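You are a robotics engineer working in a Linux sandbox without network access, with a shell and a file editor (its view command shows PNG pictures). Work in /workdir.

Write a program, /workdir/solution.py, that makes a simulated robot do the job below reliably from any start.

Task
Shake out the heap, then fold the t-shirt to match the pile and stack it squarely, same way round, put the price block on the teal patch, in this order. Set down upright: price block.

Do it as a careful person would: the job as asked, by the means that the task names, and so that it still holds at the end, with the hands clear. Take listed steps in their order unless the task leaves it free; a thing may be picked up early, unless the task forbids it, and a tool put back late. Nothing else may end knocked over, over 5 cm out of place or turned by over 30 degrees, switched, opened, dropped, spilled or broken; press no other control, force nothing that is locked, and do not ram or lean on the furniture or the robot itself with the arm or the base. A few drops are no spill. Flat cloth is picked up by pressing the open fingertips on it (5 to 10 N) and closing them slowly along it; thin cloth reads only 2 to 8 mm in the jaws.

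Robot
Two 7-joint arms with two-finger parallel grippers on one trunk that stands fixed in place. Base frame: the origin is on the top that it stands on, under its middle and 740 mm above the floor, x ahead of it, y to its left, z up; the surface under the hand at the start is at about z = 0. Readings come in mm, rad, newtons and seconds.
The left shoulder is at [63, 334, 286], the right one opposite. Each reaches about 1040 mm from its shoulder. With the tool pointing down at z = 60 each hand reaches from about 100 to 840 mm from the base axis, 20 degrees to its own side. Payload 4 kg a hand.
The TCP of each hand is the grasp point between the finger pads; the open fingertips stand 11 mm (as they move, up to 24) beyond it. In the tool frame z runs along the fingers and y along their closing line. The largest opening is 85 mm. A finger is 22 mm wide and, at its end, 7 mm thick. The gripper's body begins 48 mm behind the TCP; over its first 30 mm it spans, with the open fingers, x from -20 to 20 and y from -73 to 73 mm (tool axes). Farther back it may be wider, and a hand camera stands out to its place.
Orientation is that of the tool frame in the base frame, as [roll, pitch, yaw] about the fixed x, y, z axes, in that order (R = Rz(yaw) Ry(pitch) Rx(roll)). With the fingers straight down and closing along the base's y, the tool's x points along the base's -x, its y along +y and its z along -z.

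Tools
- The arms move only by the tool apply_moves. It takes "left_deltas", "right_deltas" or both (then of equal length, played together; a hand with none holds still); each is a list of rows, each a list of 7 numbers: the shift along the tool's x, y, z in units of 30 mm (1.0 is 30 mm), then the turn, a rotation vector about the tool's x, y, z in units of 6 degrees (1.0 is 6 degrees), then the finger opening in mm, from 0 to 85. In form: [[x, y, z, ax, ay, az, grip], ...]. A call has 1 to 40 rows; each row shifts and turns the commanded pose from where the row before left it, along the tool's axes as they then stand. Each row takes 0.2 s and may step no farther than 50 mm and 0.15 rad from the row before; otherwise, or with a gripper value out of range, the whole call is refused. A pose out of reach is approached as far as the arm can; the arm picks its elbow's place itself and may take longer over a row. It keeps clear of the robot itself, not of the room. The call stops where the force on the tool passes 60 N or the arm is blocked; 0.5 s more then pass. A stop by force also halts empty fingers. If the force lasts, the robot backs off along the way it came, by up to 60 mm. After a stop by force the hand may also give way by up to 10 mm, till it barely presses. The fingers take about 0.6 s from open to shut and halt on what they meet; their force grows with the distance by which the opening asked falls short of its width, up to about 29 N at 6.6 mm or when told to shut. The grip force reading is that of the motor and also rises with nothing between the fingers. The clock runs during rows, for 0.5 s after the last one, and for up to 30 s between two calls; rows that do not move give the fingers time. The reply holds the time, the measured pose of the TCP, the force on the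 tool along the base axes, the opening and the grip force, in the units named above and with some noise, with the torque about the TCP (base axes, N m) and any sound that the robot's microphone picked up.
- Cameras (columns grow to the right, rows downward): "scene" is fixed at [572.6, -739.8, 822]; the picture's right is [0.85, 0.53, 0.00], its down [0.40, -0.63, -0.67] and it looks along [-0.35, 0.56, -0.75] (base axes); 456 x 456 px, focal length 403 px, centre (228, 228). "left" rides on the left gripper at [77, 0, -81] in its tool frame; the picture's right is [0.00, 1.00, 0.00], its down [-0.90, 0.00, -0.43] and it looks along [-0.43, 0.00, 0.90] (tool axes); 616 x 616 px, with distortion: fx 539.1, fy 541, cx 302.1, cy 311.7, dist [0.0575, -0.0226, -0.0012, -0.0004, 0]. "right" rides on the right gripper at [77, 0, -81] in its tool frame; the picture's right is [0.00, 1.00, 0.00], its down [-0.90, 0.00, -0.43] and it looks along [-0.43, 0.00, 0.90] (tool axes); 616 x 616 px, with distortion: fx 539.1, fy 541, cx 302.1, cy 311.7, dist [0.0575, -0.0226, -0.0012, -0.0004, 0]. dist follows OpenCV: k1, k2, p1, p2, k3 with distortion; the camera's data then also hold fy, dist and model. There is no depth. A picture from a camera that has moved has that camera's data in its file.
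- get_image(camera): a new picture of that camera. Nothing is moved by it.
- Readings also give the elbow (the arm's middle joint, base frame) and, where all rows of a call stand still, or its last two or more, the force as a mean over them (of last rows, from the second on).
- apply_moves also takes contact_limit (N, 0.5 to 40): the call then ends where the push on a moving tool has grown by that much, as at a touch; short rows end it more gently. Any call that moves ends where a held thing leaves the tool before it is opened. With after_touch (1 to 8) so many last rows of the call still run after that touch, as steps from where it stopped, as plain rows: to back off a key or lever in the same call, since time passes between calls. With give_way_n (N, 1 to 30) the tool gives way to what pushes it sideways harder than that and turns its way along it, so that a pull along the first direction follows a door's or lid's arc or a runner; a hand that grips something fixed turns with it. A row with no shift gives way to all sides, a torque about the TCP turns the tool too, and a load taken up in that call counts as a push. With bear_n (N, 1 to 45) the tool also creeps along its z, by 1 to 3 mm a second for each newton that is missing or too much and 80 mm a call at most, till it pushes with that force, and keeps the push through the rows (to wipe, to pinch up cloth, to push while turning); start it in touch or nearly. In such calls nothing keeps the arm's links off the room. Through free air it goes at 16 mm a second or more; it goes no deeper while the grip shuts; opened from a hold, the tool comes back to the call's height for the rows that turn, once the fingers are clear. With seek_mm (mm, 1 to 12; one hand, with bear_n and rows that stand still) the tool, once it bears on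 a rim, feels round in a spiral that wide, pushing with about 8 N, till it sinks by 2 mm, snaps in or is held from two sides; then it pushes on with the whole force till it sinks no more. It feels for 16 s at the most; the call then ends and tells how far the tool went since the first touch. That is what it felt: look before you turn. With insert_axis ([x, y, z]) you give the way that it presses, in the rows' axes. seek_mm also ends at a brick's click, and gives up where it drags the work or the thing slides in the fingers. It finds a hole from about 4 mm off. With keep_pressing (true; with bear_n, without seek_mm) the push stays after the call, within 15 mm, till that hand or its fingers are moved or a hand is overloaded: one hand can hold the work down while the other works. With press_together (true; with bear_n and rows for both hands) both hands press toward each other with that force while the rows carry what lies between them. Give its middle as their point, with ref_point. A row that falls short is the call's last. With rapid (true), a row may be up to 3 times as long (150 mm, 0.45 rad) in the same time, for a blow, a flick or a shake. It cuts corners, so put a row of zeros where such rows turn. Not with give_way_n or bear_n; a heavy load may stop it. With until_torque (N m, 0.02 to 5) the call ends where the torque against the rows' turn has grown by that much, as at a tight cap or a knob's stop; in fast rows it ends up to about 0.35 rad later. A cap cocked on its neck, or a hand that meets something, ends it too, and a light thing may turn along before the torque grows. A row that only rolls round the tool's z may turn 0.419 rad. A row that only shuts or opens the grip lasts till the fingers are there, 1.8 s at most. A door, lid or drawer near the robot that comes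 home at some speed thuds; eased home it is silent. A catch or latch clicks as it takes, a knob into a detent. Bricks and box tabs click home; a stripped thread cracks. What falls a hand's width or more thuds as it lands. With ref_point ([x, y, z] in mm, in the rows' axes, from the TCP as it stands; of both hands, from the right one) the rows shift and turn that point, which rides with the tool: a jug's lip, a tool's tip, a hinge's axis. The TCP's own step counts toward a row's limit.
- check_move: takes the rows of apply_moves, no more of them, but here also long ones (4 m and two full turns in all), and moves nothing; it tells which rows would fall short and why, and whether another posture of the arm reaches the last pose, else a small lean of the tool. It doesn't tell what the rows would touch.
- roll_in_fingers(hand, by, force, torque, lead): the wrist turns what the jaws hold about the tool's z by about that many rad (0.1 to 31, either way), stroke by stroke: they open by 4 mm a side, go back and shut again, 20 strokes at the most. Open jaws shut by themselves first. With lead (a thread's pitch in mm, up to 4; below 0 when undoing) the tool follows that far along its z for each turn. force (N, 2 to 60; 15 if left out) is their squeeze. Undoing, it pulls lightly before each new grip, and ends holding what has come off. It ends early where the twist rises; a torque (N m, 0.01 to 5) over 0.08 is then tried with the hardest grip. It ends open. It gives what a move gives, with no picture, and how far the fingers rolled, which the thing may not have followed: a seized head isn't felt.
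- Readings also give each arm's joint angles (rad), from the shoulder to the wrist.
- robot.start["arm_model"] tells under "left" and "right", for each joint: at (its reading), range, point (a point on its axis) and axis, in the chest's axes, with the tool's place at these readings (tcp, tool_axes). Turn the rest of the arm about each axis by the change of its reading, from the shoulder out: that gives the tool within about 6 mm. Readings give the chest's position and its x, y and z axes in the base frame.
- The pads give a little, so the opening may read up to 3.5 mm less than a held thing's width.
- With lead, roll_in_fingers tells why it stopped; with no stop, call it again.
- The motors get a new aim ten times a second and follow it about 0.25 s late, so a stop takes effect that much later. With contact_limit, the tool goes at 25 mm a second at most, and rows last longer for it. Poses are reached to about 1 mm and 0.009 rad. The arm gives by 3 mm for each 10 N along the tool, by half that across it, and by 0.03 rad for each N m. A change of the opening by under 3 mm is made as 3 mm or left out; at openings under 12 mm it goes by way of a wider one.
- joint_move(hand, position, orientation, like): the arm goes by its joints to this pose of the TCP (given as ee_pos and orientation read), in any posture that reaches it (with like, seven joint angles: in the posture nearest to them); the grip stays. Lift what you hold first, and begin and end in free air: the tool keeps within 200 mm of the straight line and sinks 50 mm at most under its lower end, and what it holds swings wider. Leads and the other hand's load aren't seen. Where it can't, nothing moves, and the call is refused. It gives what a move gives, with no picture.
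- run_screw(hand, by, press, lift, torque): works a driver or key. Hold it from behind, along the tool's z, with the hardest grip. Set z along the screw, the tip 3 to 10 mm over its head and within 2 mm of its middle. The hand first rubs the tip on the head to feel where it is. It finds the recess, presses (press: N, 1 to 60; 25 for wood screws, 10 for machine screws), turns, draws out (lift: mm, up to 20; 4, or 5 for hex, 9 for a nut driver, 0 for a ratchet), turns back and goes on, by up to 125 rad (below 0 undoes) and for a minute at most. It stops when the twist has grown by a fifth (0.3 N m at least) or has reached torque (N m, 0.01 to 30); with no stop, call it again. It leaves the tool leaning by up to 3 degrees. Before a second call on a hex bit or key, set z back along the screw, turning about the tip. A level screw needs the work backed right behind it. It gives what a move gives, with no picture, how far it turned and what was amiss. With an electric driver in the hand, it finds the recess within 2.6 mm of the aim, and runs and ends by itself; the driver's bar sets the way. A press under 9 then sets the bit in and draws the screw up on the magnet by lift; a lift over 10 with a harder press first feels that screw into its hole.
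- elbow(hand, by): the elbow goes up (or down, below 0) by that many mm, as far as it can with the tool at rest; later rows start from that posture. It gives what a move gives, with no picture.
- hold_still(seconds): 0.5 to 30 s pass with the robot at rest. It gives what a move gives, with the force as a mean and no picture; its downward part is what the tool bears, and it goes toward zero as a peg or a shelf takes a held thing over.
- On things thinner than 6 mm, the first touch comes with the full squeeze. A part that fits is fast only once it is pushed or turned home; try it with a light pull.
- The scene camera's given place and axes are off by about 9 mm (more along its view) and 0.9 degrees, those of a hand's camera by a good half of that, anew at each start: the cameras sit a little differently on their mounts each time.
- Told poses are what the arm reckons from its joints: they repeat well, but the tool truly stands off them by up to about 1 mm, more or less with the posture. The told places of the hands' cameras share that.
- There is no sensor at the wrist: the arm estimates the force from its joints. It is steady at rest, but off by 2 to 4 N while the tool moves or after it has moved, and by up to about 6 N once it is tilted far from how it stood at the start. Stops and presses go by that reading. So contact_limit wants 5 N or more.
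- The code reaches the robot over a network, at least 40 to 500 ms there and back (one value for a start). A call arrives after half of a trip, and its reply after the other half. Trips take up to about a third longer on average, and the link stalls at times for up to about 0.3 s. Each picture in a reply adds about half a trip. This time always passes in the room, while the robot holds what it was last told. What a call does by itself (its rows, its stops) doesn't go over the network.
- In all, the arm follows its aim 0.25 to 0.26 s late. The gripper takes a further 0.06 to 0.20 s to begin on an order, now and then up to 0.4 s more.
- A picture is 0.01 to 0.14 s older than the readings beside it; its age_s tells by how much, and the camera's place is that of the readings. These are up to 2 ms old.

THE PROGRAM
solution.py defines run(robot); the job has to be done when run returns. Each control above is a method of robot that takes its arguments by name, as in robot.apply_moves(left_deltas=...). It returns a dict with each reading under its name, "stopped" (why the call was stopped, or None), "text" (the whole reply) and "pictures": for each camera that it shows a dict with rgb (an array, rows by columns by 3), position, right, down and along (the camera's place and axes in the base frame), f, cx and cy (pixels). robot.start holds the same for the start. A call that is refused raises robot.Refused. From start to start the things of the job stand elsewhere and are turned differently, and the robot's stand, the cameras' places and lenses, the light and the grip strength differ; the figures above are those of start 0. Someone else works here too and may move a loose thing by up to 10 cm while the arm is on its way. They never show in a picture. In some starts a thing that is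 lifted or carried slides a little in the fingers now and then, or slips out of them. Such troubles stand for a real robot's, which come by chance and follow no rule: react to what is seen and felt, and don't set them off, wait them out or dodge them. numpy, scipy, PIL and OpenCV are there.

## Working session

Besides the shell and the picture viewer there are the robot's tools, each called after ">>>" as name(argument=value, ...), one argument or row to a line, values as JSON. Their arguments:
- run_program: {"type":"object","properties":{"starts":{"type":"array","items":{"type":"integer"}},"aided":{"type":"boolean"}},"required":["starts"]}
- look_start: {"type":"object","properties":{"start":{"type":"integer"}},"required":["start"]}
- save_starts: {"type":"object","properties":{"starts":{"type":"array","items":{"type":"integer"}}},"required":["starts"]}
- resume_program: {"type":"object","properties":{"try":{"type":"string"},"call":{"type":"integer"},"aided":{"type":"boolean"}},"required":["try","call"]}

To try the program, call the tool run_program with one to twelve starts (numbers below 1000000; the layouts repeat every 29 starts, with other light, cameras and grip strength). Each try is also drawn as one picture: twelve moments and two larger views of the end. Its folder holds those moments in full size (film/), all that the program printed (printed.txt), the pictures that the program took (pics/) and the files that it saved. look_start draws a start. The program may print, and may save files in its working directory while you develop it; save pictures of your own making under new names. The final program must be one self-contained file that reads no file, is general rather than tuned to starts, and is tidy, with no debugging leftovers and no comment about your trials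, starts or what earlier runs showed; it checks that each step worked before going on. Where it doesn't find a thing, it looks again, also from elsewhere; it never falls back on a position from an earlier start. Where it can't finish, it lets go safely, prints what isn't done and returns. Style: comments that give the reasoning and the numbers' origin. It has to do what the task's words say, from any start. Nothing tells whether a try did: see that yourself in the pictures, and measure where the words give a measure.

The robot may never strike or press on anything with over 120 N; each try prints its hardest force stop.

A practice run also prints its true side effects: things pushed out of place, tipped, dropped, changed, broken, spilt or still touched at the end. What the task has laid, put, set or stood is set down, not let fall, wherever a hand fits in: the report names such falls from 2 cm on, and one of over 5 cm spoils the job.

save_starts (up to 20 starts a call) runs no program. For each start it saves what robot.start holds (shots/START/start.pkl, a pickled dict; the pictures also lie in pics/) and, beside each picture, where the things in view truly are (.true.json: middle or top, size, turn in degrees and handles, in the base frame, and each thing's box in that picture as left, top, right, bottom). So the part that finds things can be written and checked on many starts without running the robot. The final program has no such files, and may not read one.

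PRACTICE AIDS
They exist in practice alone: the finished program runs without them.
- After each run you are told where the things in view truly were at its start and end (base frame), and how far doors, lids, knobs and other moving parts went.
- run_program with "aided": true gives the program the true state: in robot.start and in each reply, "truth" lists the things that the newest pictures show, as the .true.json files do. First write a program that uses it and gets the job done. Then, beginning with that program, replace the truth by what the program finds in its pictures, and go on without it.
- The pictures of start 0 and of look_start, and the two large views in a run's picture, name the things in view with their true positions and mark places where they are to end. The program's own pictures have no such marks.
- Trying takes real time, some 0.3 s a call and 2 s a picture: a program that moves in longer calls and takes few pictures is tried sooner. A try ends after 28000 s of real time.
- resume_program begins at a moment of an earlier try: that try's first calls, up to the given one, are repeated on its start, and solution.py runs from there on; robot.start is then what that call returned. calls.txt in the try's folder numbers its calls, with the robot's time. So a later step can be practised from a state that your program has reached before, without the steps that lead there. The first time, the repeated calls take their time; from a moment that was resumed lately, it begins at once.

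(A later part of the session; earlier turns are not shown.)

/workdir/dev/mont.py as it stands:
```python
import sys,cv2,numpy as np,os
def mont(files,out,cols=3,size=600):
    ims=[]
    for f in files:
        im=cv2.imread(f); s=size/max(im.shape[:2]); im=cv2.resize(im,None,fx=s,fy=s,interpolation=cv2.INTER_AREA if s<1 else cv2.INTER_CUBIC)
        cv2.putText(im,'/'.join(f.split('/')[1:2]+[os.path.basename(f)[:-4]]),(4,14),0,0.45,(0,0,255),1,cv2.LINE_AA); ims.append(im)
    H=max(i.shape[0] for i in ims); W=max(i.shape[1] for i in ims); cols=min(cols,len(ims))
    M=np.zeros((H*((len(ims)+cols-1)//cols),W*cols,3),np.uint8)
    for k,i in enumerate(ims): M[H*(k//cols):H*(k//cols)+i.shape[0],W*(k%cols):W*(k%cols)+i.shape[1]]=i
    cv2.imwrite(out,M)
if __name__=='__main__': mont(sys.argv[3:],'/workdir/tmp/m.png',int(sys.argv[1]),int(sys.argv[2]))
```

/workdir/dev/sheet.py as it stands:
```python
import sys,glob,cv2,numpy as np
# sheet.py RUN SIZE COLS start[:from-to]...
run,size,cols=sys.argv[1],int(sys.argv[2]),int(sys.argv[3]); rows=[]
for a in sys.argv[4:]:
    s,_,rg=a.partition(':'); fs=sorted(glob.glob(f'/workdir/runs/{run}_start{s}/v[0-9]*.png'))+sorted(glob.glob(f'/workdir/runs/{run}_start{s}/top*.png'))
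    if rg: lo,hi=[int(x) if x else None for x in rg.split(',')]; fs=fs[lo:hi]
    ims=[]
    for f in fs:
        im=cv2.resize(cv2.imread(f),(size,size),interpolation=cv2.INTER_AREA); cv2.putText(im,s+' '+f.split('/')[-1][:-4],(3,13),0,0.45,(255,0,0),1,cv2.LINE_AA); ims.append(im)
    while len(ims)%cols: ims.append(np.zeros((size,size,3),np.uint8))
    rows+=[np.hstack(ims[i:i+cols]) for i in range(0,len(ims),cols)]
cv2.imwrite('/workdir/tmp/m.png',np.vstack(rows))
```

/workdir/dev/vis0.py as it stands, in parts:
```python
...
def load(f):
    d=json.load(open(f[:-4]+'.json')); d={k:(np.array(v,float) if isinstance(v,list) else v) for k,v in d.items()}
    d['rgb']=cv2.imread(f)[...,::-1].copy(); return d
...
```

View /workdir/tmp/m.png

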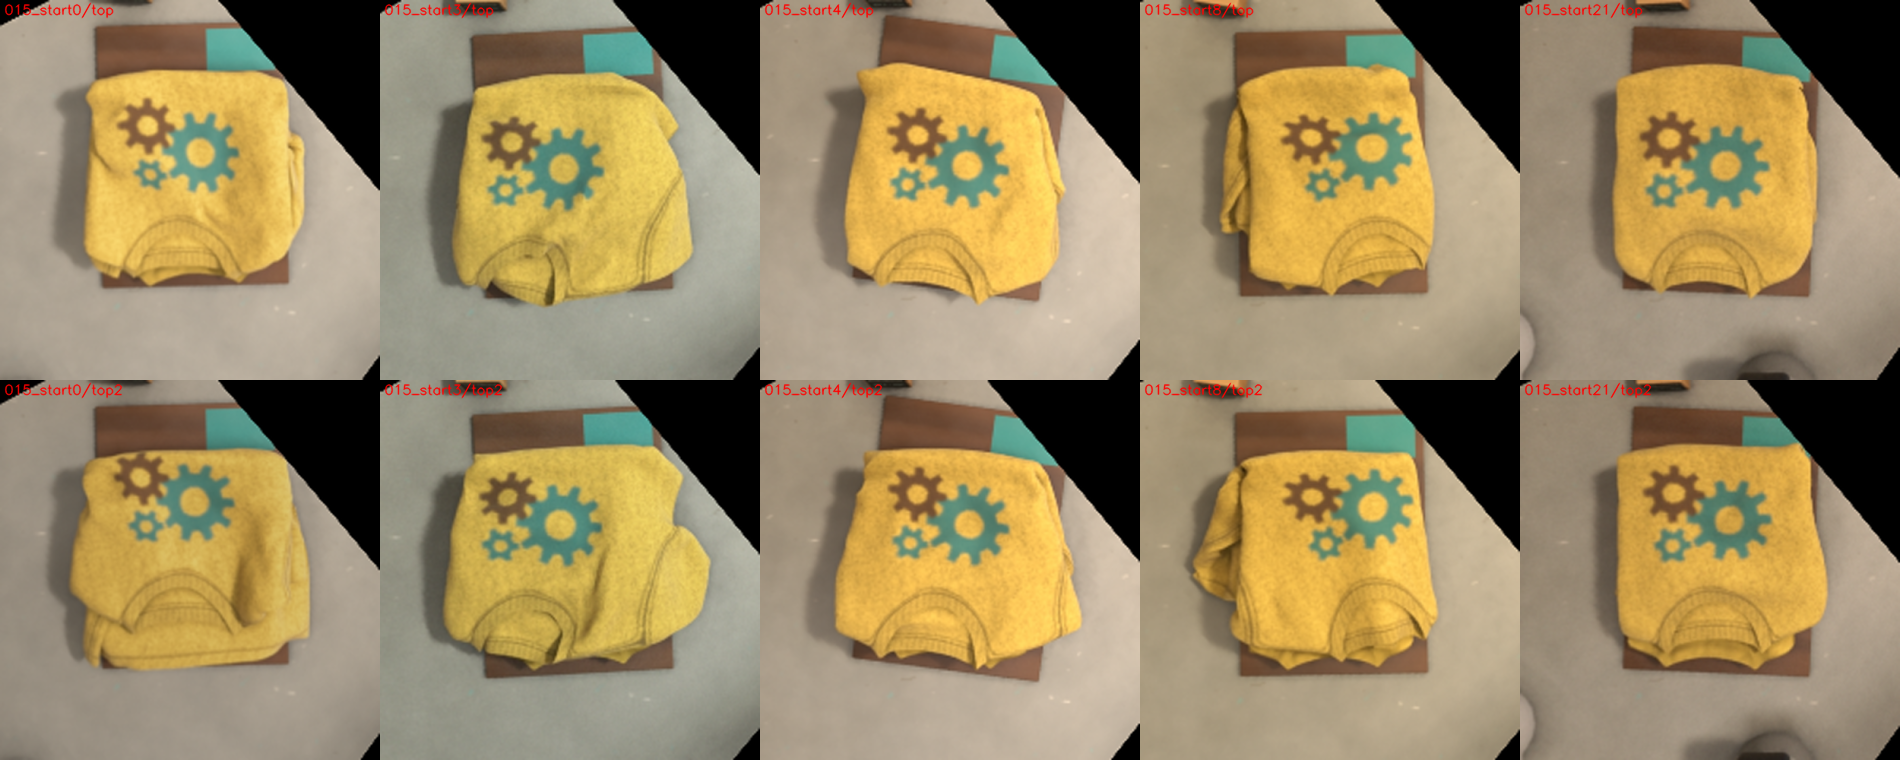

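```bash
cd /workdir; python3 dev/sheet.py 015 300 6 0:-6,-2 3:-6,-2 4:-6,-2 8:-6,-2 21:-6,-2; python3 - <<'E'
import cv2
im=cv2.imread('/workdir/tmp/m.png'); cv2.imwrite('/workdir/tmp/m.png',im[:,:1200])
E
for s in 0 1 2 3 4 5 7 8 11 12 21 24; do echo $s $(cat runs/015_start$s/printed.txt | tr '\n' ';'); done
```

```text
0 open 86 [308, 431];sleeves [[146, -132], [91, -102], [85, -89]];sides at 108 [[75, -100], [93, -101], [86, -90]];
1 open 71 [314, 436];sleeves [[138, -128], [80, -82], [74, -80]];ended 95 Trouble('the right hand holds no cloth');
2 open 76 [318, 435];sleeves [[112, -147], [92, -91], [78, -85]];ended 100 Trouble('the right hand holds no cloth');
3 open 75 [320, 437];sleeves [[124, -138], [77, -84], [74, -82]];sides at 104 [[82, -88], [78, -88], [74, -82]];
4 open 67 [316, 440];sleeves [[114, -134], [100, -80], [90, -71]];sides at 95 [[73, -79], [88, -80], [90, -71]];
5 ended 115 Late();
7 open 76 [318, 440];sleeves [[111, -147], [91, -94], [77, -88]];ended 100 Trouble('the right hand holds no cloth');
8 open 75 [319, 441];sleeves [[112, -133], [72, -92], [65, -88]];sides at 101 [[74, -139], [71, -92], [63, -88]];
11 open 84 [316, 434];ended 94 Trouble('the right hand holds no cloth');
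12 open 79 [321, 439];sleeves [[140, -135], [84, -88], [82, -87]];ended 98 Trouble('the right hand holds no cloth');
21 open 76 [317, 422];sleeves [[124, -114], [98, -94], [96, -82]];sides at 105 [[77, -82], [99, -86], [96, -82]];
24 open 75 [316, 439];sleeves [[110, -128], [84, -85], [63, -78]];ended 98 Trouble('the right hand holds no cloth');
```

View /workdir/tmp/m.png

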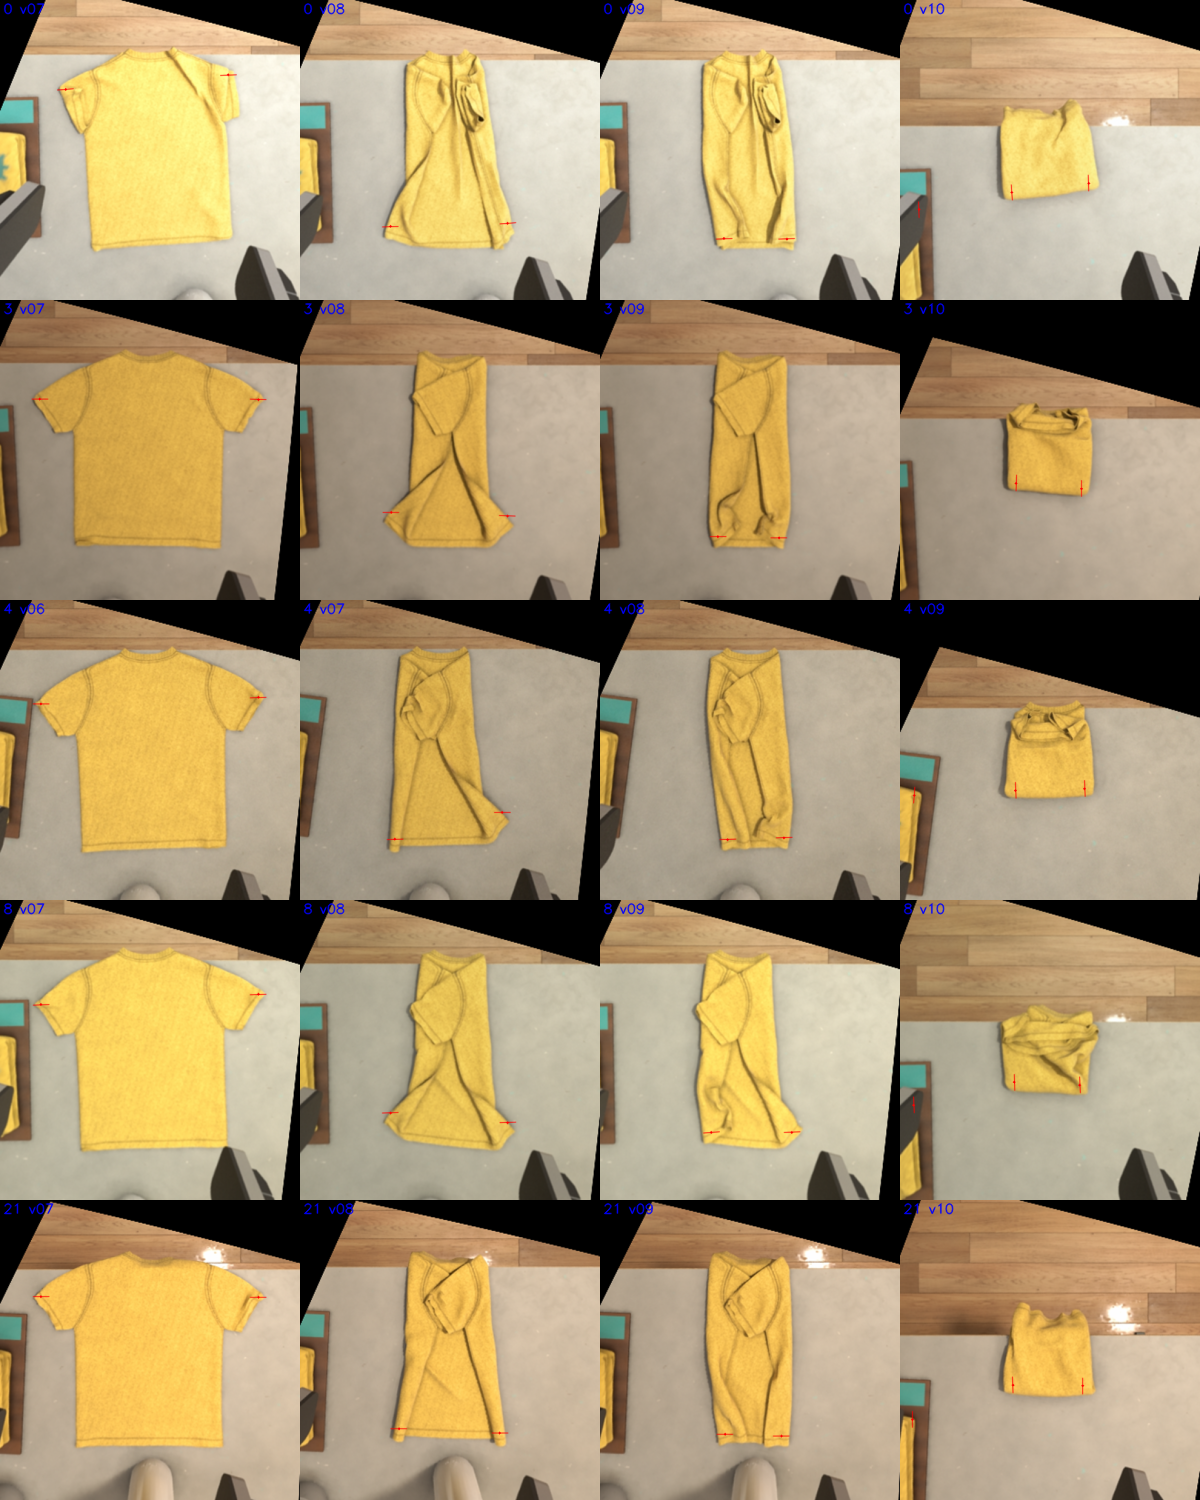

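```bash
cd /workdir; python3 dev/mont.py 6 300 $(for s in 1 2 7 12 24 11; do ls runs/015_start$s/v*.png | tail -2; done); cp tmp/m.png tmp/a.png; python3 dev/sheet.py 015 190 10 5 0:0,7 11 12:0,8 21:0,7 2:0,7
```

```text
(no output)
```

View /workdir/tmp/a.png

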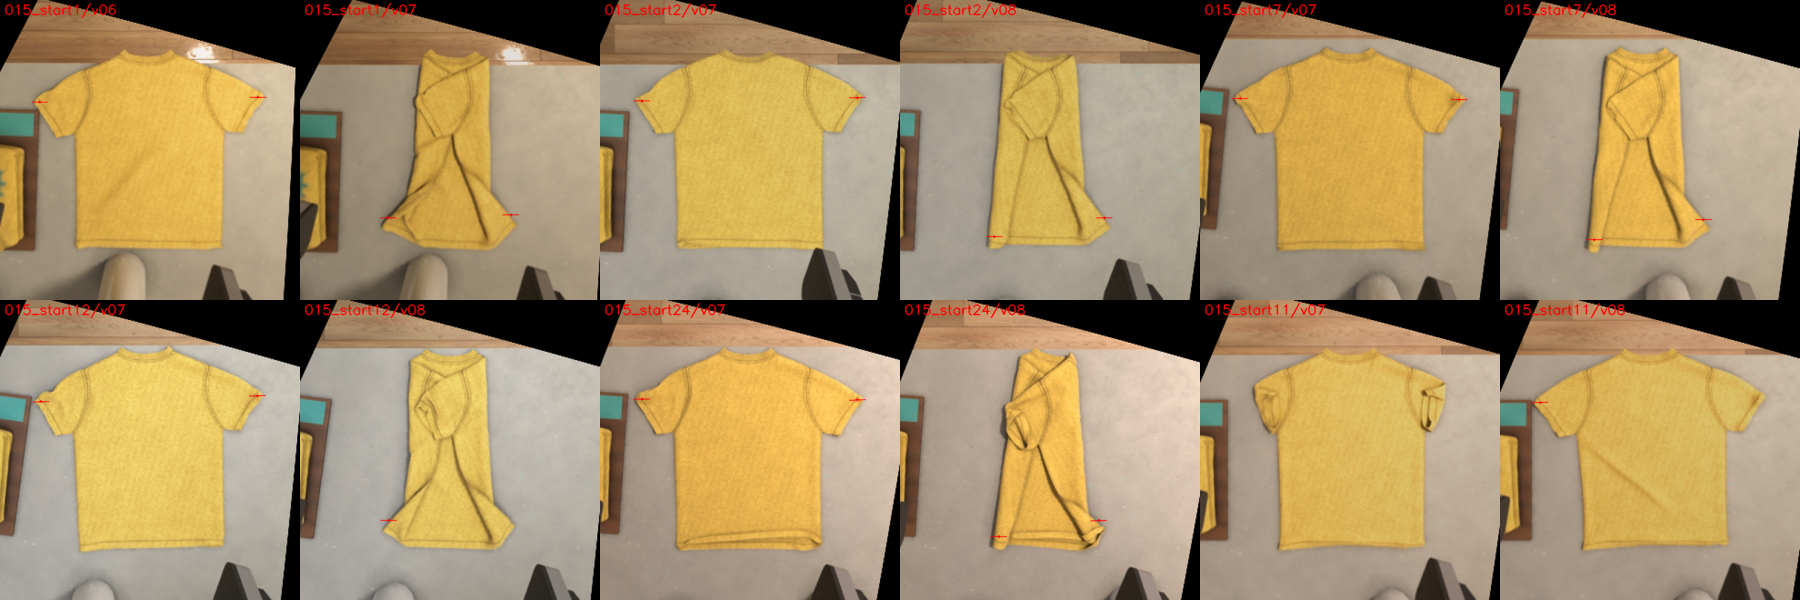

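View /workdir/tmp/m.png

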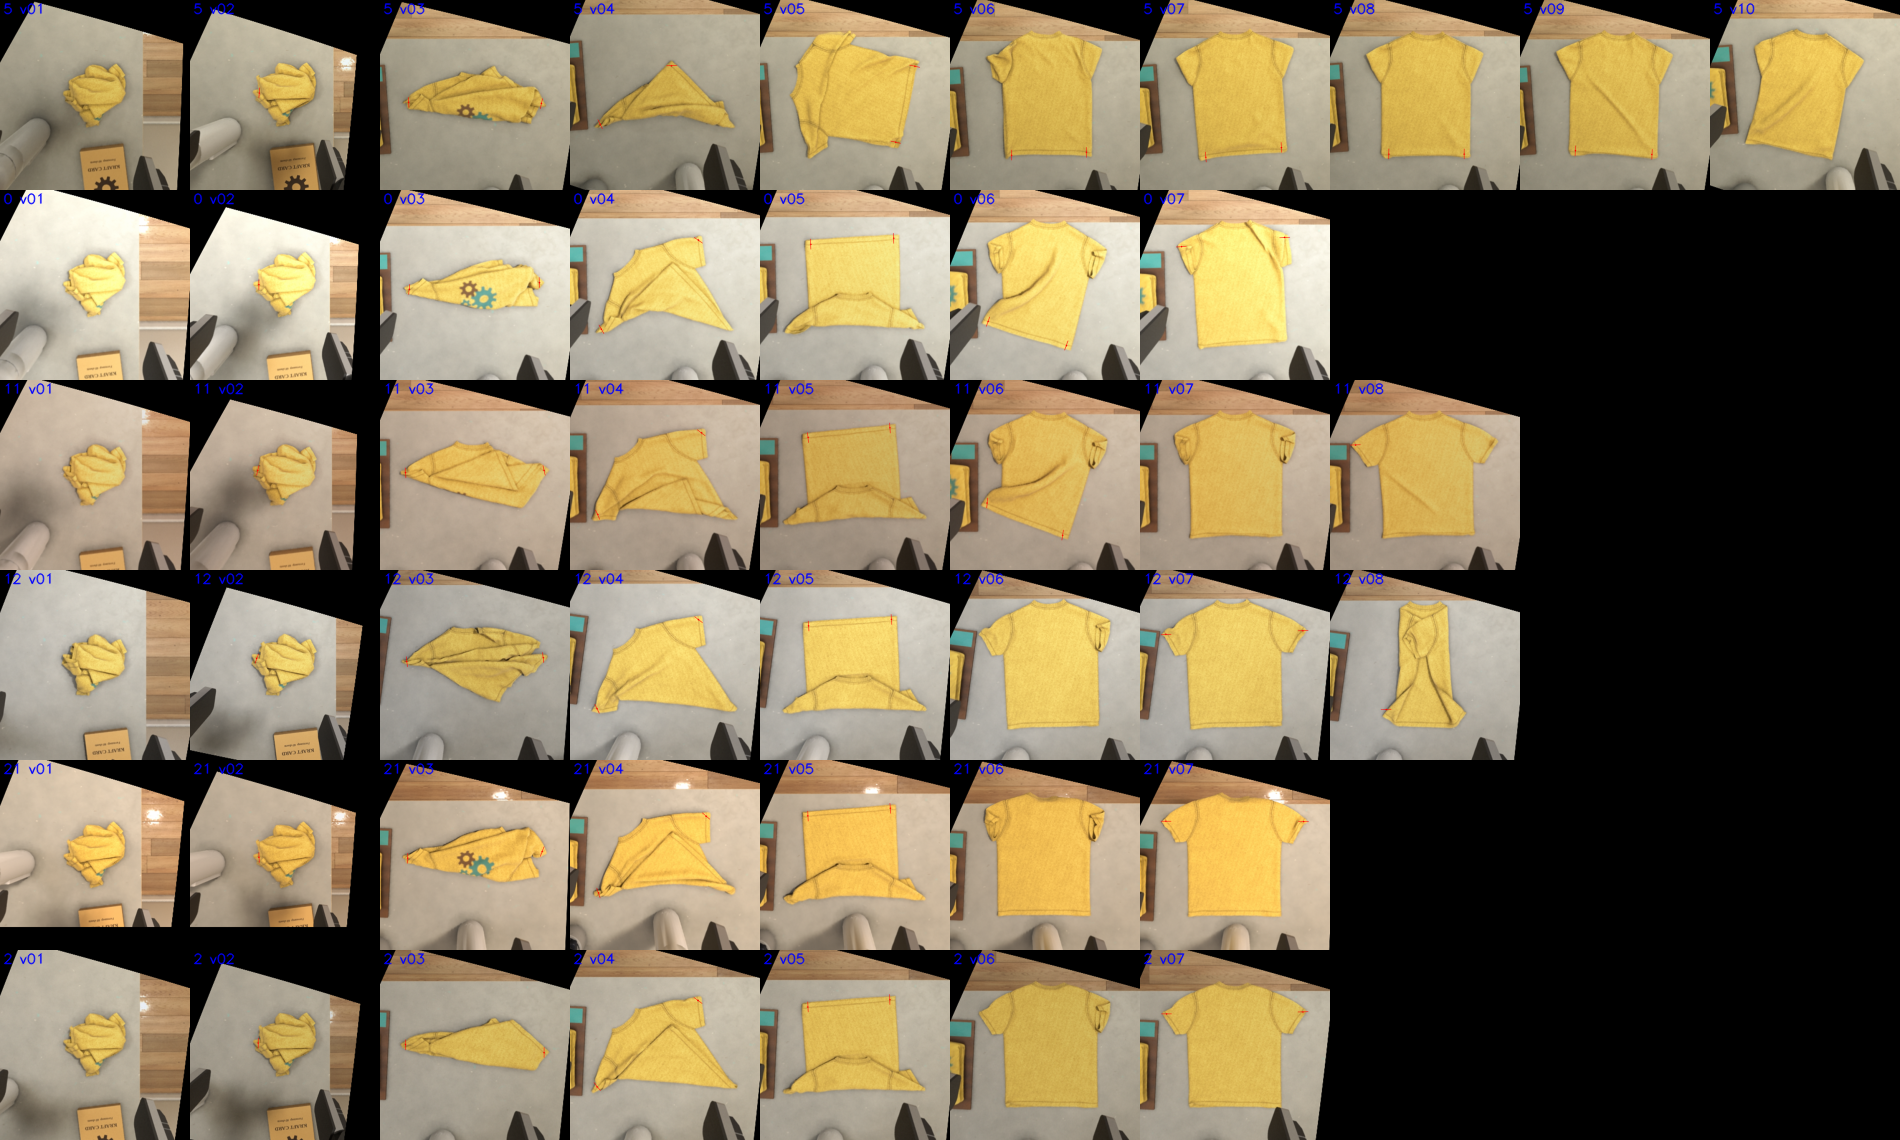

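```bash
cd /workdir; awk '/== v05/,/== v07/' runs/015_start11/log.txt | cut -c1-260; echo; awk '/== v05/,/== v06/' runs/015_start12/log.txt | cut -c1-260;  echo; awk '/== v06/,/== v10/' runs/015_start5/log.txt | cut -c1-260 | grep -v '^#.*travel' | tail -32
```

```text
   == v05 area 108296 at [397, -236] whole True
   == pinch {'left': ([525, -74], [-175]), 'right': ([559, -358], [-175])}
#67 [1023s t=174.2] call<travel 10   L[528, -72, 123, 92, 0, 0] f[-1, -2, 0] w=36.3 e551 R[559, -357, 125, 92, 0, 0] f[0, -1, -1] w=36.3 e620
#68 [1027s t=175.9] call<pinch 5   L[526, -74, 29, 92, 0, 0] f[0, -2, 2] w=36.3 e511 R[559, -358, 29, 92, 0, 0] f[0, 0, 0] w=36.3 e576
#69 [1113s t=183.5] call<pinch 5 {'bear_n': 7.0}  L[525, -75, 26, 92, 0, 0] f[0, -1, 7] w=3.5 e510 R[559, -358, 26, 92, 0, 0] f[-1, 0, 7] w=3.5 e575
#70 [1153s t=186.6] call<spread 12   L[518, -94, 458, 85, 12, -12] f[-1, -2, 0] w=3.5 e625 R[522, -382, 455, 85, 0, 0] f[1, 1, -1] w=3.5 e671
#71 [1195s t=190.3] call<shake 6 {'rapid': True}  L[518, -95, 458, 85, 12, -12] f[-1, -1, 1] w=3.5 e625 R[522, -381, 455, 85, 0, 0] f[0, 0, -2] w=3.5 e670
#72 [1293s t=197.6] call<release 31   L[204, -98, 29, 86, 0, 0] f[1, -1, -1] w=13.7 e600 R[211, -383, 32, 85, -18, 6] f[3, -1, 1] w=14.4 e633
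#73 [1312s t=199.8] call<release 4   L[205, -98, 132, 86, 0, 0] f[-2, -2, 2] w=13.7 e646 R[211, -383, 136, 85, -18, 6] f[0, -1, 0] w=14.4 e694
#74 [1332s t=204.6] call<travel 19   L[430, 338, 331, 151, -6, 0] f[1, -2, 1] w=85.0 e691 R[463, -208, 537, 165, 12, -6] f[1, -2, -2] w=85.0 e696
#75 [1334s t=None] call<snap get_image {'camera': 'right'} 
       [[187, -283, 2], [308, 20, 2], [525, -40, 18], [520, -383, 23]] neck [622, -217, 2] open 0.85 top 42.0
   == v06 area 124800 at [412, -201] whole True
   == pinch {'left': ([314, -2], [-8]), 'right': ([202, -264], [-8])}
#76 [1341s t=210.2] call<travel 17   L[312, -4, 128, 84, 0, 0] f[-1, 0, 0] w=36.3 e656 R[204, -254, 126, 84, -3, -28] f[2, -2, 1] w=35.9 e678
#77 [1347s t=211.9] call<pinch 5   L[314, -2, 28, 84, 0, 0] f[0, 0, 1] w=36.3 e609 R[203, -254, 30, 84, -2, -28] f[2, 0, 0] w=35.9 e606
#78 [1428s t=219.3] call<pinch 5 {'bear_n': 7.0}  L[314, -3, 26, 84, 0, 0] f[1, 0, 7] w=3.9 e609 R[204, -254, 28, 84, -3, -28] f[5, 0, 7] w=3.9 e605
#79 [1481s t=223.2] call<spread 15   L[517, -96, 457, 107, 18, -6] f[1, -3, -1] w=3.5 e622 R[524, -383, 456, 107, 0, 0] f[1, 2, -1] w=3.9 e666
#80 [1530s t=226.8] call<shake 6 {'rapid': True}  L[516, -96, 457, 107, 18, -6] f[-2, -4, 0] w=3.5 e625 R[525, -383, 456, 107, 0, 0] f[0, -1, -1] w=3.9 e665
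#81 [1623s t=235.0] call<release 31   L[205, -98, 28, 107, 0, 0] f[0, -2, 0] w=13.7 e594 R[210, -385, 31, 107, -18, 6] f[2, 0, 2] w=13.7 e627
#82 [1635s t=236.5] call<release 4   L[204, -98, 133, 107, 0, 0] f[0, -1, 0] w=13.7 e641 R[210, -385, 135, 107, -18, 6] f[0, -1, -1] w=13.7 e691
#83 [1641s t=240.6] call<travel 16   L[430, 339, 329, 151, -6, 0] f[0, -1, 1] w=85.0 e686 R[464, -206, 536, 165, 12, -6] f[1, -1, 0] w=85.0 e695
#84 [1642s t=None] call<snap get_image {'camera': 'right'} 
       [[206, -400, 2], [196, -82, 5], [536, -63, 17], [542, -414, 23]] neck [624, -240, 2] open 0.94 top 27.0
   == v07 area 141132 at [415, -238] whole True

   == v05 area 109140 at [354, -464] whole True
   == pinch {'left': ([489, -304], [-177]), 'right': ([511, -592], [-177])}
#71 [ 994s t=185.5] call<travel 14   L[490, -298, 126, 92, 0, -15] f[0, -1, -1] w=36.3 e459 R[512, -593, 126, 92, 0, 0] f[-1, 1, -2] w=35.7 e614
#72 [1003s t=188.0] call<pinch 5   L[488, -299, 30, 92, 0, -12] f[2, 0, -2] w=36.3 e407 R[510, -592, 28, 92, 0, 0] f[-1, 1, 0] w=35.7 e569
#73 [1070s t=195.7] call<pinch 5 {'bear_n': 7.0}  L[488, -302, 28, 92, 0, -12] f[0, 0, 7] w=3.6 e404 R[511, -593, 26, 92, 0, 0] f[-3, 1, 7] w=3.3 e568
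#74 [1117s t=199.6] call<spread 12   L[478, -306, 454, 87, 24, -30] f[4, -3, -1] w=3.3 e608 R[486, -601, 455, 87, 0, -6] f[-1, 1, 0] w=2.7 e660
#75 [1152s t=203.0] call<shake 6 {'rapid': True}  L[477, -306, 454, 87, 24, -30] f[1, 2, -3] w=3.3 e609 R[485, -601, 456, 87, 0, -6] f[-1, 1, -1] w=2.7 e661
#76 [1250s t=211.1] call<release 31   L[170, -315, 32, 87, -24, -6] f[1, 0, 0] w=14.1 e464 R[161, -604, 29, 88, 0, 0] f[-1, 1, 0] w=14.1 e643
#77 [1260s t=212.6] call<release 4   L[171, -314, 135, 87, -24, -6] f[0, 0, -2] w=14.1 e510 R[161, -603, 134, 88, 0, 0] f[-2, 1, -2] w=14.1 e693
#78 [1268s t=217.4] call<travel 17   L[429, 290, 329, 144, -6, 0] f[0, 0, -2] w=85.2 e694 R[448, -482, 537, 165, 9, 0] f[-1, 1, -1] w=84.9 e695
#79 [1271s t=None] call<snap get_image {'camera': 'right'} 
       [[182, -618, 2], [169, -299, 3], [513, -212, 7], [526, -621, 21]] neck [605, -445, 2] open 0.98 top 24.0
   == v06 area 146924 at [395, -430] whole True

#87 [1629s t=265.3] call<raise_elbows elbow {'hand': 'right', 'by': 10.381687433545665}  L[210, -132, 127, 92, 0, 0] f[0, 1, -1] w=35.5 e632 R[245, -402, 127, 92, -1, 20] f[1, 1, 2] w=36.4 e687
#88 [1639s t=267.9] call<pinch 5   L[208, -132, 28, 92, 0, 0] f[-1, 0, 1] w=35.5 e587 R[242, -402, 30, 92, 0, 20] f[-1, 1, 2] w=36.4 e623
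#89 [1753s t=279.7] call<pinch 5 {'bear_n': 7.0}  L[209, -134, 26, 92, 0, 0] f[1, 1, 8] w=2.4 e585 R[243, -401, 28, 92, -1, 20] f[-1, 1, 7] w=4.0 e622
#90 [1801s t=283.8] call<spread 15   L[519, -115, 458, 84, 12, -18] f[1, 0, 0] w=2.4 e634 R[524, -381, 456, 85, 0, 0] f[-1, 1, 0] w=4.0 e659
#91 [1837s t=287.5] call<shake 6 {'rapid': True}  L[518, -114, 457, 84, 12, -18] f[0, 1, 0] w=2.4 e636 R[524, -382, 456, 85, 0, 0] f[-1, 0, 0] w=4.0 e659
#92 [1905s t=295.0] call<release 31   L[204, -122, 29, 84, 0, 0] f[1, -1, 0] w=14.4 e591 R[210, -384, 32, 84, -18, 6] f[2, 1, 1] w=13.9 e615
#93 [1915s t=297.4] call<release 4   L[204, -122, 133, 84, 0, 0] f[-1, 0, 1] w=14.4 e638 R[211, -384, 136, 84, -18, 6] f[-1, 2, 1] w=13.9 e680
#95 [1923s t=None] call<snap get_image {'camera': 'right'} 
       [[210, -388, 9], [211, -102, 2], [558, -66, 3], [573, -400, 2]] neck [627, -255, 2] open 0.9 top 27.0
   == v08 area 133696 at [420, -246] whole True
   == pinch {'left': ([214, -121], [0]), 'right': ([214, -383], [0])}
#97 [1934s t=311.3] call<raise_elbows elbow {'hand': 'right', 'by': 26.341434235921668}  L[215, -121, 122, 92, 0, 0] f[-1, 0, 1] w=36.8 e632 R[215, -397, 127, 92, -1, 28] f[0, 1, 3] w=36.8 e680
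#98 [1945s t=313.8] call<pinch 5   L[214, -121, 29, 92, 0, 0] f[0, -1, 0] w=36.8 e590 R[215, -394, 31, 92, -1, 28] f[0, 1, 2] w=36.8 e613
#99 [2025s t=323.2] call<pinch 5 {'bear_n': 7.0}  L[216, -122, 26, 92, 0, 0] f[1, -1, 6] w=4.0 e589 R[215, -392, 28, 92, -1, 28] f[0, 0, 8] w=3.6 e611
#100 [2054s t=327.3] call<spread 15   L[521, -116, 456, 92, 11, -18] f[1, -1, -1] w=3.1 e631 R[523, -382, 457, 92, 0, 0] f[0, 1, 0] w=3.6 e668
#101 [2075s t=330.4] call<shake 6 {'rapid': True}  L[520, -116, 455, 92, 12, -17] f[0, -1, 0] w=3.1 e632 R[523, -382, 457, 92, 0, 0] f[0, 2, 1] w=3.6 e666
#102 [2141s t=338.4] call<release 31   L[205, -123, 29, 93, 0, 0] f[0, -1, -1] w=14.4 e590 R[213, -385, 31, 93, -18, 6] f[-1, 2, 1] w=13.7 e629
#103 [2150s t=340.7] call<release 4   L[204, -124, 131, 93, 0, 0] f[1, 0, 1] w=14.4 e633 R[214, -385, 135, 93, -18, 6] f[-1, 1, 1] w=13.7 e691
#105 [2160s t=None] call<snap get_image {'camera': 'right'} 
       [[218, -389, 4], [232, -103, 2], [578, -77, 2], [580, -406, 2]] neck [637, -267, -2] open 0.88 top 25.0
   == v09 area 132464 at [431, -254] whole True
   == pinch {'left': ([236, -117], [-2]), 'right': ([222, -383], [-2])}
#107 [2179s t=355.3] call<pinch 5   L[235, -118, 28, 92, 0, 0] f[0, 0, -1] w=35.5 e586 R[222, -394, 31, 92, -1, 28] f[0, 0, 1] w=36.0 e601
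#108 [2261s t=363.1] call<pinch 5 {'bear_n': 7.0}  L[237, -119, 26, 92, 0, 0] f[2, 0, 7] w=4.0 e585 R[224, -392, 28, 92, -1, 28] f[0, 0, 6] w=3.1 e598
#109 [2309s t=368.4] call<spread 16   L[520, -115, 455, 95, 11, -18] f[0, 0, 0] w=3.6 e632 R[522, -384, 459, 95, 0, 0] f[0, 1, 0] w=3.1 e656
#110 [2343s t=371.6] call<shake 6 {'rapid': True}  L[520, -115, 454, 95, 11, -18] f[0, -1, 0] w=3.6 e631 R[522, -383, 458, 95, 0, 0] f[-1, 0, 2] w=3.1 e655
#111 [2417s t=379.9] call<release 31   L[205, -119, 29, 95, 0, 0] f[0, 0, 0] w=14.4 e585 R[211, -388, 32, 96, -18, 6] f[0, 0, 2] w=14.4 e606
#112 [2430s t=381.5] call<release 4   L[206, -120, 134, 95, 0, 0] f[0, -1, -1] w=14.4 e633 R[210, -388, 136, 96, -18, 6] f[0, 1, 0] w=13.9 e676
#114 [2453s t=387.9] call<raise_elbows elbow {'hand': 'left', 'by': 10.401450075804348}  L[428, 362, 330, 155, -6, 0] f[0, -1, 0] w=85.2 e691 R[462, -219, 537, 165, 12, -6] f[0, 0, 1] w=85.2 e693
#115 [2455s t=None] call<snap get_image {'camera': 'right'} 
       [[141, -298, 3], [193, -13, 2], [522, -82, 4], [496, -371, 2]] neck [568, -232, 2] open 0.84 top 25.0
   == v10 area 124788 at [359, -212] whole True
```

```bash
cd /workdir; cat dev/e9.py | head -20; for s in 0 1 2 3 4 5 7 8 11 12 21 24; do echo $s $(cat runs/014_start$s/printed.txt | tr '\n' ';'); done; grep -n "def fold_sleeve" -A45 runs/014_start7/solution.py | head -70; python3 dev/sheet.py 014 210 9 2:-6, 3:-6, 4:-6, 7:-6, 21:-6, 24:-6,
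```

```text
K='brush mid shift slack land fix v1 grip drag wipe'.split()
A,B,C,D=(14,50,'x'),(24,36,'x'),(20,36,'y'),(28,50,'x')
P,Q=(10,0),(15,22)
VAR={0:(9,0,20,15,P,0,'x',A,20,0), 2:(12,1,0,15,P,0,'y',B,20,25), 3:(9,1,20,15,Q,0,'x',C,0,0), 4:(12,0,35,15,Q,0,'y',D,20,25),
     5:(9,0,35,15,P,0,'y',B,40,0), 7:(12,0,0,15,P,1,'y',A,0,25), 8:(9,1,35,15,P,0,'x',D,40,0), 11:(12,0,20,15,Q,0,'y',C,40,25),
     1:(9,1,20,15,P,0,'y',B,0,0), 12:(12,0,20,15,P,1,'x',C,20,0), 21:(9,0,0,15,Q,1,'y',D,0,25), 24:(12,1,20,15,P,0,'x',A,40,25)}
class DevJob2(DevJob):
    def check_hold(s,hands):
        import sys
        if sys._getframe(1).f_code.co_name=='stack': s.scene('hanging')
        super().check_hold(hands)
    def shake(s,hands): Job.shake(s,hands)
def run(robot):
    r=Proxy(robot); job=DevJob2(r); job.limit=2400
    v=VAR.get(start_id(robot),VAR[0]); job.opt=dict(zip(K,v))
    try:
        job.survey(); _pk.dump(job.state(),open('state.pkl','wb'))
        log('   == pile',I(job.pile[0]),round(bearing(job.pile[1]),1),I(job.pile[2:]),'spot',I(job.spot),'edge',job.edge)
        for _ in range(3):
            try:
0 open at 88 [243, -248] -0.6 [294, 414];solution.py:1038: RuntimeWarning: Mean of empty slice.; left, right = across > across.mean() + 40, across < across.mean() - 40;
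numpy/_core/_methods.py:144: RuntimeWarning: invalid value encountered in scalar divide; ret = ret.dtype.type(ret / rcount);ended 104 Trouble('the folded shirt has lost its shape');
1 open at 90 [136, -407] -2.4 [317, 428];sides at 108 [[119, -135], [90, -92], [101, -107]];across at 114;stacked at 120;
2 open at 68 [198, -412] 1.4 [320, 437];sides at 85 [[134, -112], [111, -95], [110, -92]];across at 94;stacked at 101;
3 open at 67 [203, -394] 1.2 [319, 440];sides at 86 [[132, -117], [87, -87], [97, -91]];across at 92;stacked at 98;
4 open at 66 [189, -364] 2.8 [320, 440];sides at 84 [[100, -104], [71, -82], [85, -97]];across at 91;stacked at 98;
5 open at 74 [221, -254] 1.1 [318, 434];sides at 88 [[101, -108], [83, -79], [103, -91]];across at 95;stacked at 101;
7 open at 75 [192, -272] -0.1 [316, 440];sides at 100 [[92, -94], [105, -98], [101, -95]];across at 109;stacked at 116;
8 open at 76 [228, -380] 1.5 [318, 433];sides at 91 [[95, -103], [82, -80], [104, -102]];across at 97;stacked at 103;
11 open at 74 [200, -239] 2.7 [323, 441];sides at 90 [[115, -129], [90, -90], [101, -93]];ended 94 Trouble('the right hand holds no cloth');
12 open at 79 [170, -460] 2.2 [317, 439];sides at 104 [[100, -95], [90, -86], [104, -96]];across at 110;stacked at 116;
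21 open at 67 [136, -323] 2.1 [318, 430];sides at 96 [[88, -91], [94, -101], [90, -98]];across at 104;stacked at 111;
24 open at 67 [214, -140] 0.5 [319, 436];sides at 83 [[137, -136], [97, -87], [107, -99]];across at 89;stacked at 96;
999:    def fold_sleeve(self, body, side):
1000-        shape, outward, opt = body.shape, side * left_of(body.up), self.opt
1001-        end = furthest(shape, outward + 0.15 * body.up, lambda p: body.own(p)[:, 0] > 230)
1002-        if opt["mid"]:
1003-            end = furthest(shape, outward, lambda p: np.abs(body.own(p)[:, 0] - 290) < 4)
1004-        point = middle(shape & (np.linalg.norm(MAP_XY - (end - 18 * outward), axis=-1) < 26))
1005-        point += outward * ((end - point) @ outward - 11)
1006-        up, across = body.own(point)
1007-        target = body.place(up + opt["shift"], side * (self.pile[3] + 6 + opt["slack"]) - across)
1008-        self.turn_over({"right": (point, outward)}, {"right": target}, *opt["land"])
1009-
1010-    def fold_corner(self, body, shape, side, line):
1011-        outward = side * left_of(body.up)
1012-        point = furthest(shape, outward - 0.5 * body.up, lambda p: body.own(p)[:, 0] < 130) - 11 * outward + 22 * body.up
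1013-        excess = side * body.own(point)[1] + 11 - line
1014-        if excess > 12:
1015-            self.turn_over({"right": (point, outward)}, {"right": point - (1.6 * excess + 10) * outward}, 14)
1016-
1017-    def fold_sides(self, body):
1018-        """Fold each side onto the back by its sleeve, to the pile's width."""
1019-        flopped = [side for side in (1, -1) if self.flopped(body, self.view, side)]
1020-        for side in flopped:
1021-            self.brush_out(body, side)
1022-        if flopped:
1023-            body = Body(self.find_shirt()[0], body.place(0, 100), body.place(0, -100))
1024-        for side in (1, -1):
1025-            self.fold_sleeve(body, side)
1026-        shape, _ = self.find_shirt()
1027-        if self.opt["fix"]:
1028-            for side in (1, -1):
1029-                self.fold_corner(body, shape, side, self.pile[3] / 2 + 6)
1030-            shape, _ = self.find_shirt()
1031-        return body, shape
1032-
1033-    @staticmethod
1034-    def edges(body, shape, low, high):
1035-        """How far across the left and the right edge lie, between two heights of the body."""
1036-        up, across = body.own(outline(shape)).T
1037-        across = across[(up > low) & (up < high)]
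1038-        left, right = across > across.mean() + 40, across < across.mean() - 40
1039-        if not (left.any() and right.any()):
1040-            raise Trouble("the folded shirt has lost its shape")
1041-        return np.percentile(across[left], 75), np.percentile(across[right], 25)
1042-
1043-    def near_grips(self, body, shape, inset, closing):
1044-        """Grips near the two corners at the robot's end."""
```

View /workdir/tmp/m.png

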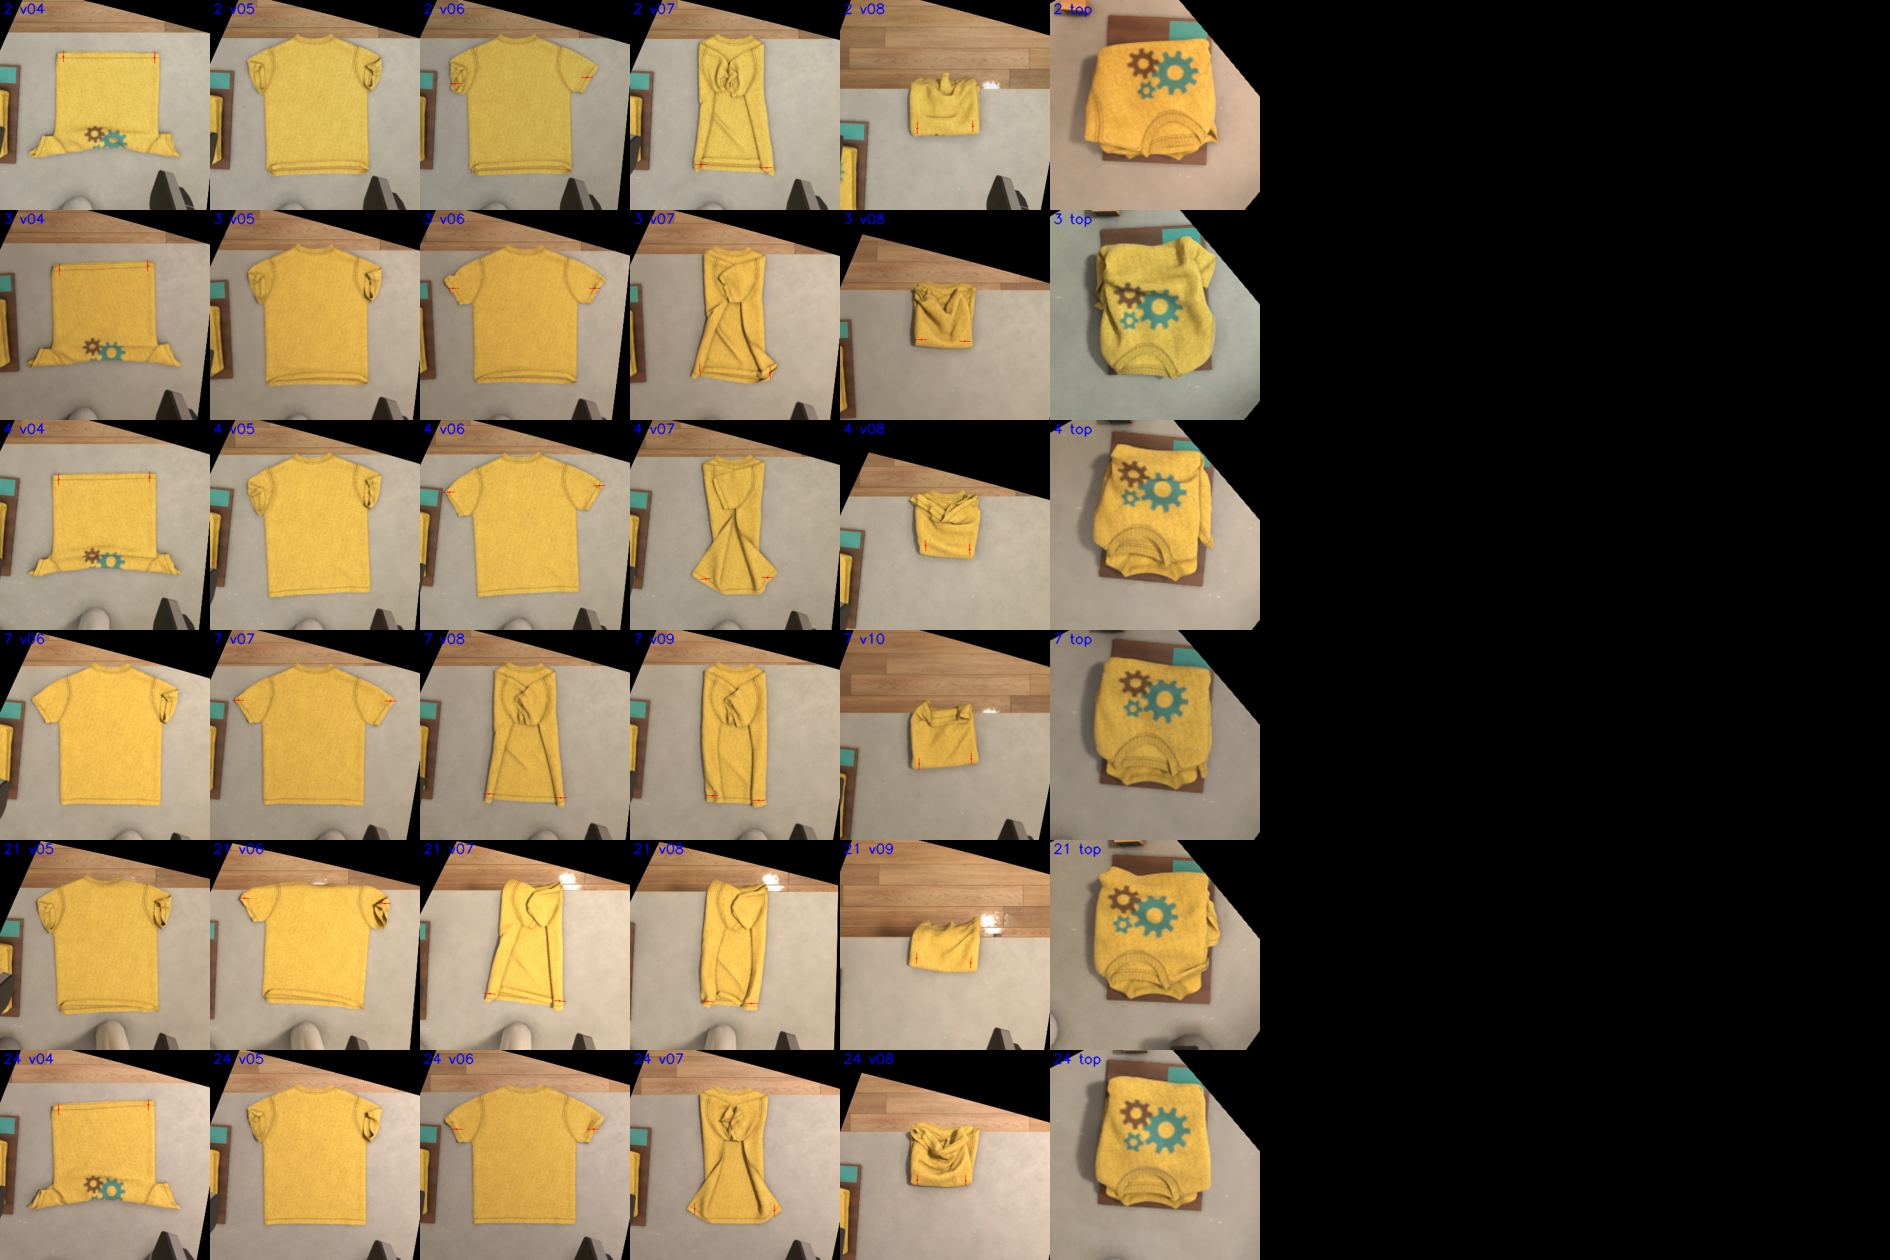

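```bash
cd /workdir; python3 - <<'E'
import json,glob
f=sorted(glob.glob('shots/0/pics/*scene*.true.json'))[0]
for t in json.load(open(f)): print(t)
E
for s in 0 3 4 8 21; do grep -A1 'get_image' runs/015_start$s/log.txt | grep neck | tail -7 | cut -c1-160; echo; done; cat runs/015_start21/calls.txt | tail -5
```

```text
time_s
things
       [[303, 24, 20], [256, 205, 59], [345, 131, 66], [310, 9, 54]] neck [263, 123, 52] open 0.32 top 87.0
       [[303, 24, 20], [256, 205, 59], [345, 131, 66], [310, 9, 54]] neck [263, 123, 52] open 0.32 top 87.0
       [[303, 24, 20], [256, 205, 59], [345, 131, 66], [310, 9, 54]] neck [263, 123, 52] open 0.32 top 87.0
       [[192, -18, 102], [196, 233, 94], [204, 151, 200], [179, 14, 194]] neck [189, 117, 160] open 0.14 top 331.0
       [[262, 2, 2], [238, 232, 36], [342, 145, 64], [334, 11, 27]] neck [290, 123, 53] open 0.37 top 91.0
       [[262, 2, 2], [238, 232, 36], [342, 145, 64], [334, 11, 27]] neck [290, 123, 53] open 0.37 top 91.0
       [[262, 2, 2], [238, 232, 36], [342, 145, 64], [334, 11, 27]] neck [290, 123, 53] open 0.37 top 91.0

       [[310, -93, 51], [283, 83, 43], [298, -21, 58], [270, -111, 16]] neck [226, 50, 46] open 0.37 top 80.0
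       [[310, -93, 51], [283, 83, 43], [298, -21, 58], [270, -111, 16]] neck [226, 50, 46] open 0.37 top 80.0
       [[310, -93, 51], [283, 83, 43], [298, -21, 58], [270, -111, 16]] neck [226, 50, 46] open 0.37 top 80.0
       [[219, -102, 152], [197, 99, 140], [210, -31, 182], [198, -160, 138]] neck [173, 47, 125] open 0.14 top 335.0
       [[316, -103, 56], [295, 93, 11], [316, -19, 60], [319, -139, 1]] neck [249, 51, 53] open 0.38 top 81.0
       [[316, -103, 56], [295, 93, 11], [316, -19, 60], [319, -139, 1]] neck [249, 51, 53] open 0.38 top 81.0
       [[316, -103, 56], [295, 93, 11], [316, -19, 60], [319, -139, 1]] neck [249, 51, 53] open 0.38 top 81.0

       [[276, -55, 26], [315, 126, 62], [330, 13, 63], [270, 6, 49]] neck [243, 54, 49] open 0.32 top 87.0
       [[276, -55, 26], [315, 126, 62], [330, 13, 63], [270, 6, 49]] neck [243, 54, 49] open 0.32 top 87.0
       [[276, -55, 26], [315, 126, 62], [330, 13, 63], [270, 6, 49]] neck [243, 54, 49] open 0.32 top 87.0
       [[201, -88, 120], [208, 111, 117], [226, 34, 189], [229, -32, 133]] neck [191, 64, 125] open 0.14 top 335.0
       [[274, -73, 8], [290, 120, 72], [320, 38, 54], [278, -35, 49]] neck [256, 53, 49] open 0.33 top 83.0
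       [[274, -73, 8], [290, 120, 72], [320, 38, 54], [278, -35, 49]] neck [256, 53, 49] open 0.33 top 83.0
       [[274, -73, 8], [290, 120, 72], [320, 38, 54], [278, -35, 49]] neck [256, 53, 49] open 0.33 top 83.0

       [[334, -97, 43], [308, 120, 20], [304, -5, 59], [351, 42, 53]] neck [263, -50, 49] open 0.32 top 93.0
       [[334, -97, 43], [308, 120, 20], [304, -5, 59], [351, 42, 53]] neck [263, -50, 49] open 0.32 top 93.0
       [[334, -97, 43], [308, 120, 20], [304, -5, 59], [351, 42, 53]] neck [263, -50, 49] open 0.32 top 93.0
       [[191, -77, 124], [155, 128, 184], [207, 25, 166], [217, 33, 209]] neck [184, -57, 146] open 0.13 top 332.0
       [[269, -69, 62], [343, 158, 1], [302, 24, 60], [343, 35, 54]] neck [275, -57, 71] open 0.33 top 83.0
       [[269, -69, 62], [343, 158, 1], [302, 24, 60], [343, 35, 54]] neck [275, -57, 71] open 0.33 top 83.0
       [[269, -69, 62], [343, 158, 1], [302, 24, 60], [343, 35, 54]] neck [275, -57, 71] open 0.33 top 83.0

       [[207, -47, 29], [216, 144, 56], [221, 54, 70], [204, 57, 58]] neck [150, 68, 49] open 0.31 top 87.0
       [[207, -47, 29], [216, 144, 56], [221, 54, 70], [204, 57, 58]] neck [150, 68, 49] open 0.31 top 87.0
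       [[207, -47, 29], [216, 144, 56], [221, 54, 70], [204, 57, 58]] neck [150, 68, 49] open 0.31 top 87.0
       [[104, -55, 188], [67, 125, 186], [102, 60, 209], [92, 37, 180]] neck [75, 72, 153] open 0.13 top 343.0
       [[237, -47, 28], [213, 131, 56], [243, 64, 55], [227, 52, 59]] neck [174, 59, 50] open 0.29 top 82.0
       [[237, -47, 28], [213, 131, 56], [243, 64, 55], [227, 52, 59]] neck [174, 59, 50] open 0.29 top 82.0
       [[237, -47, 28], [213, 131, 56], [243, 64, 55], [227, 52, 59]] neck [174, 59, 50] open 0.29 top 82.0

133 422.2 s apply_moves
134 422.5 s get_image
135 432.1 s apply_moves
136 432.4 s get_image
137 433.1 s get_image
```

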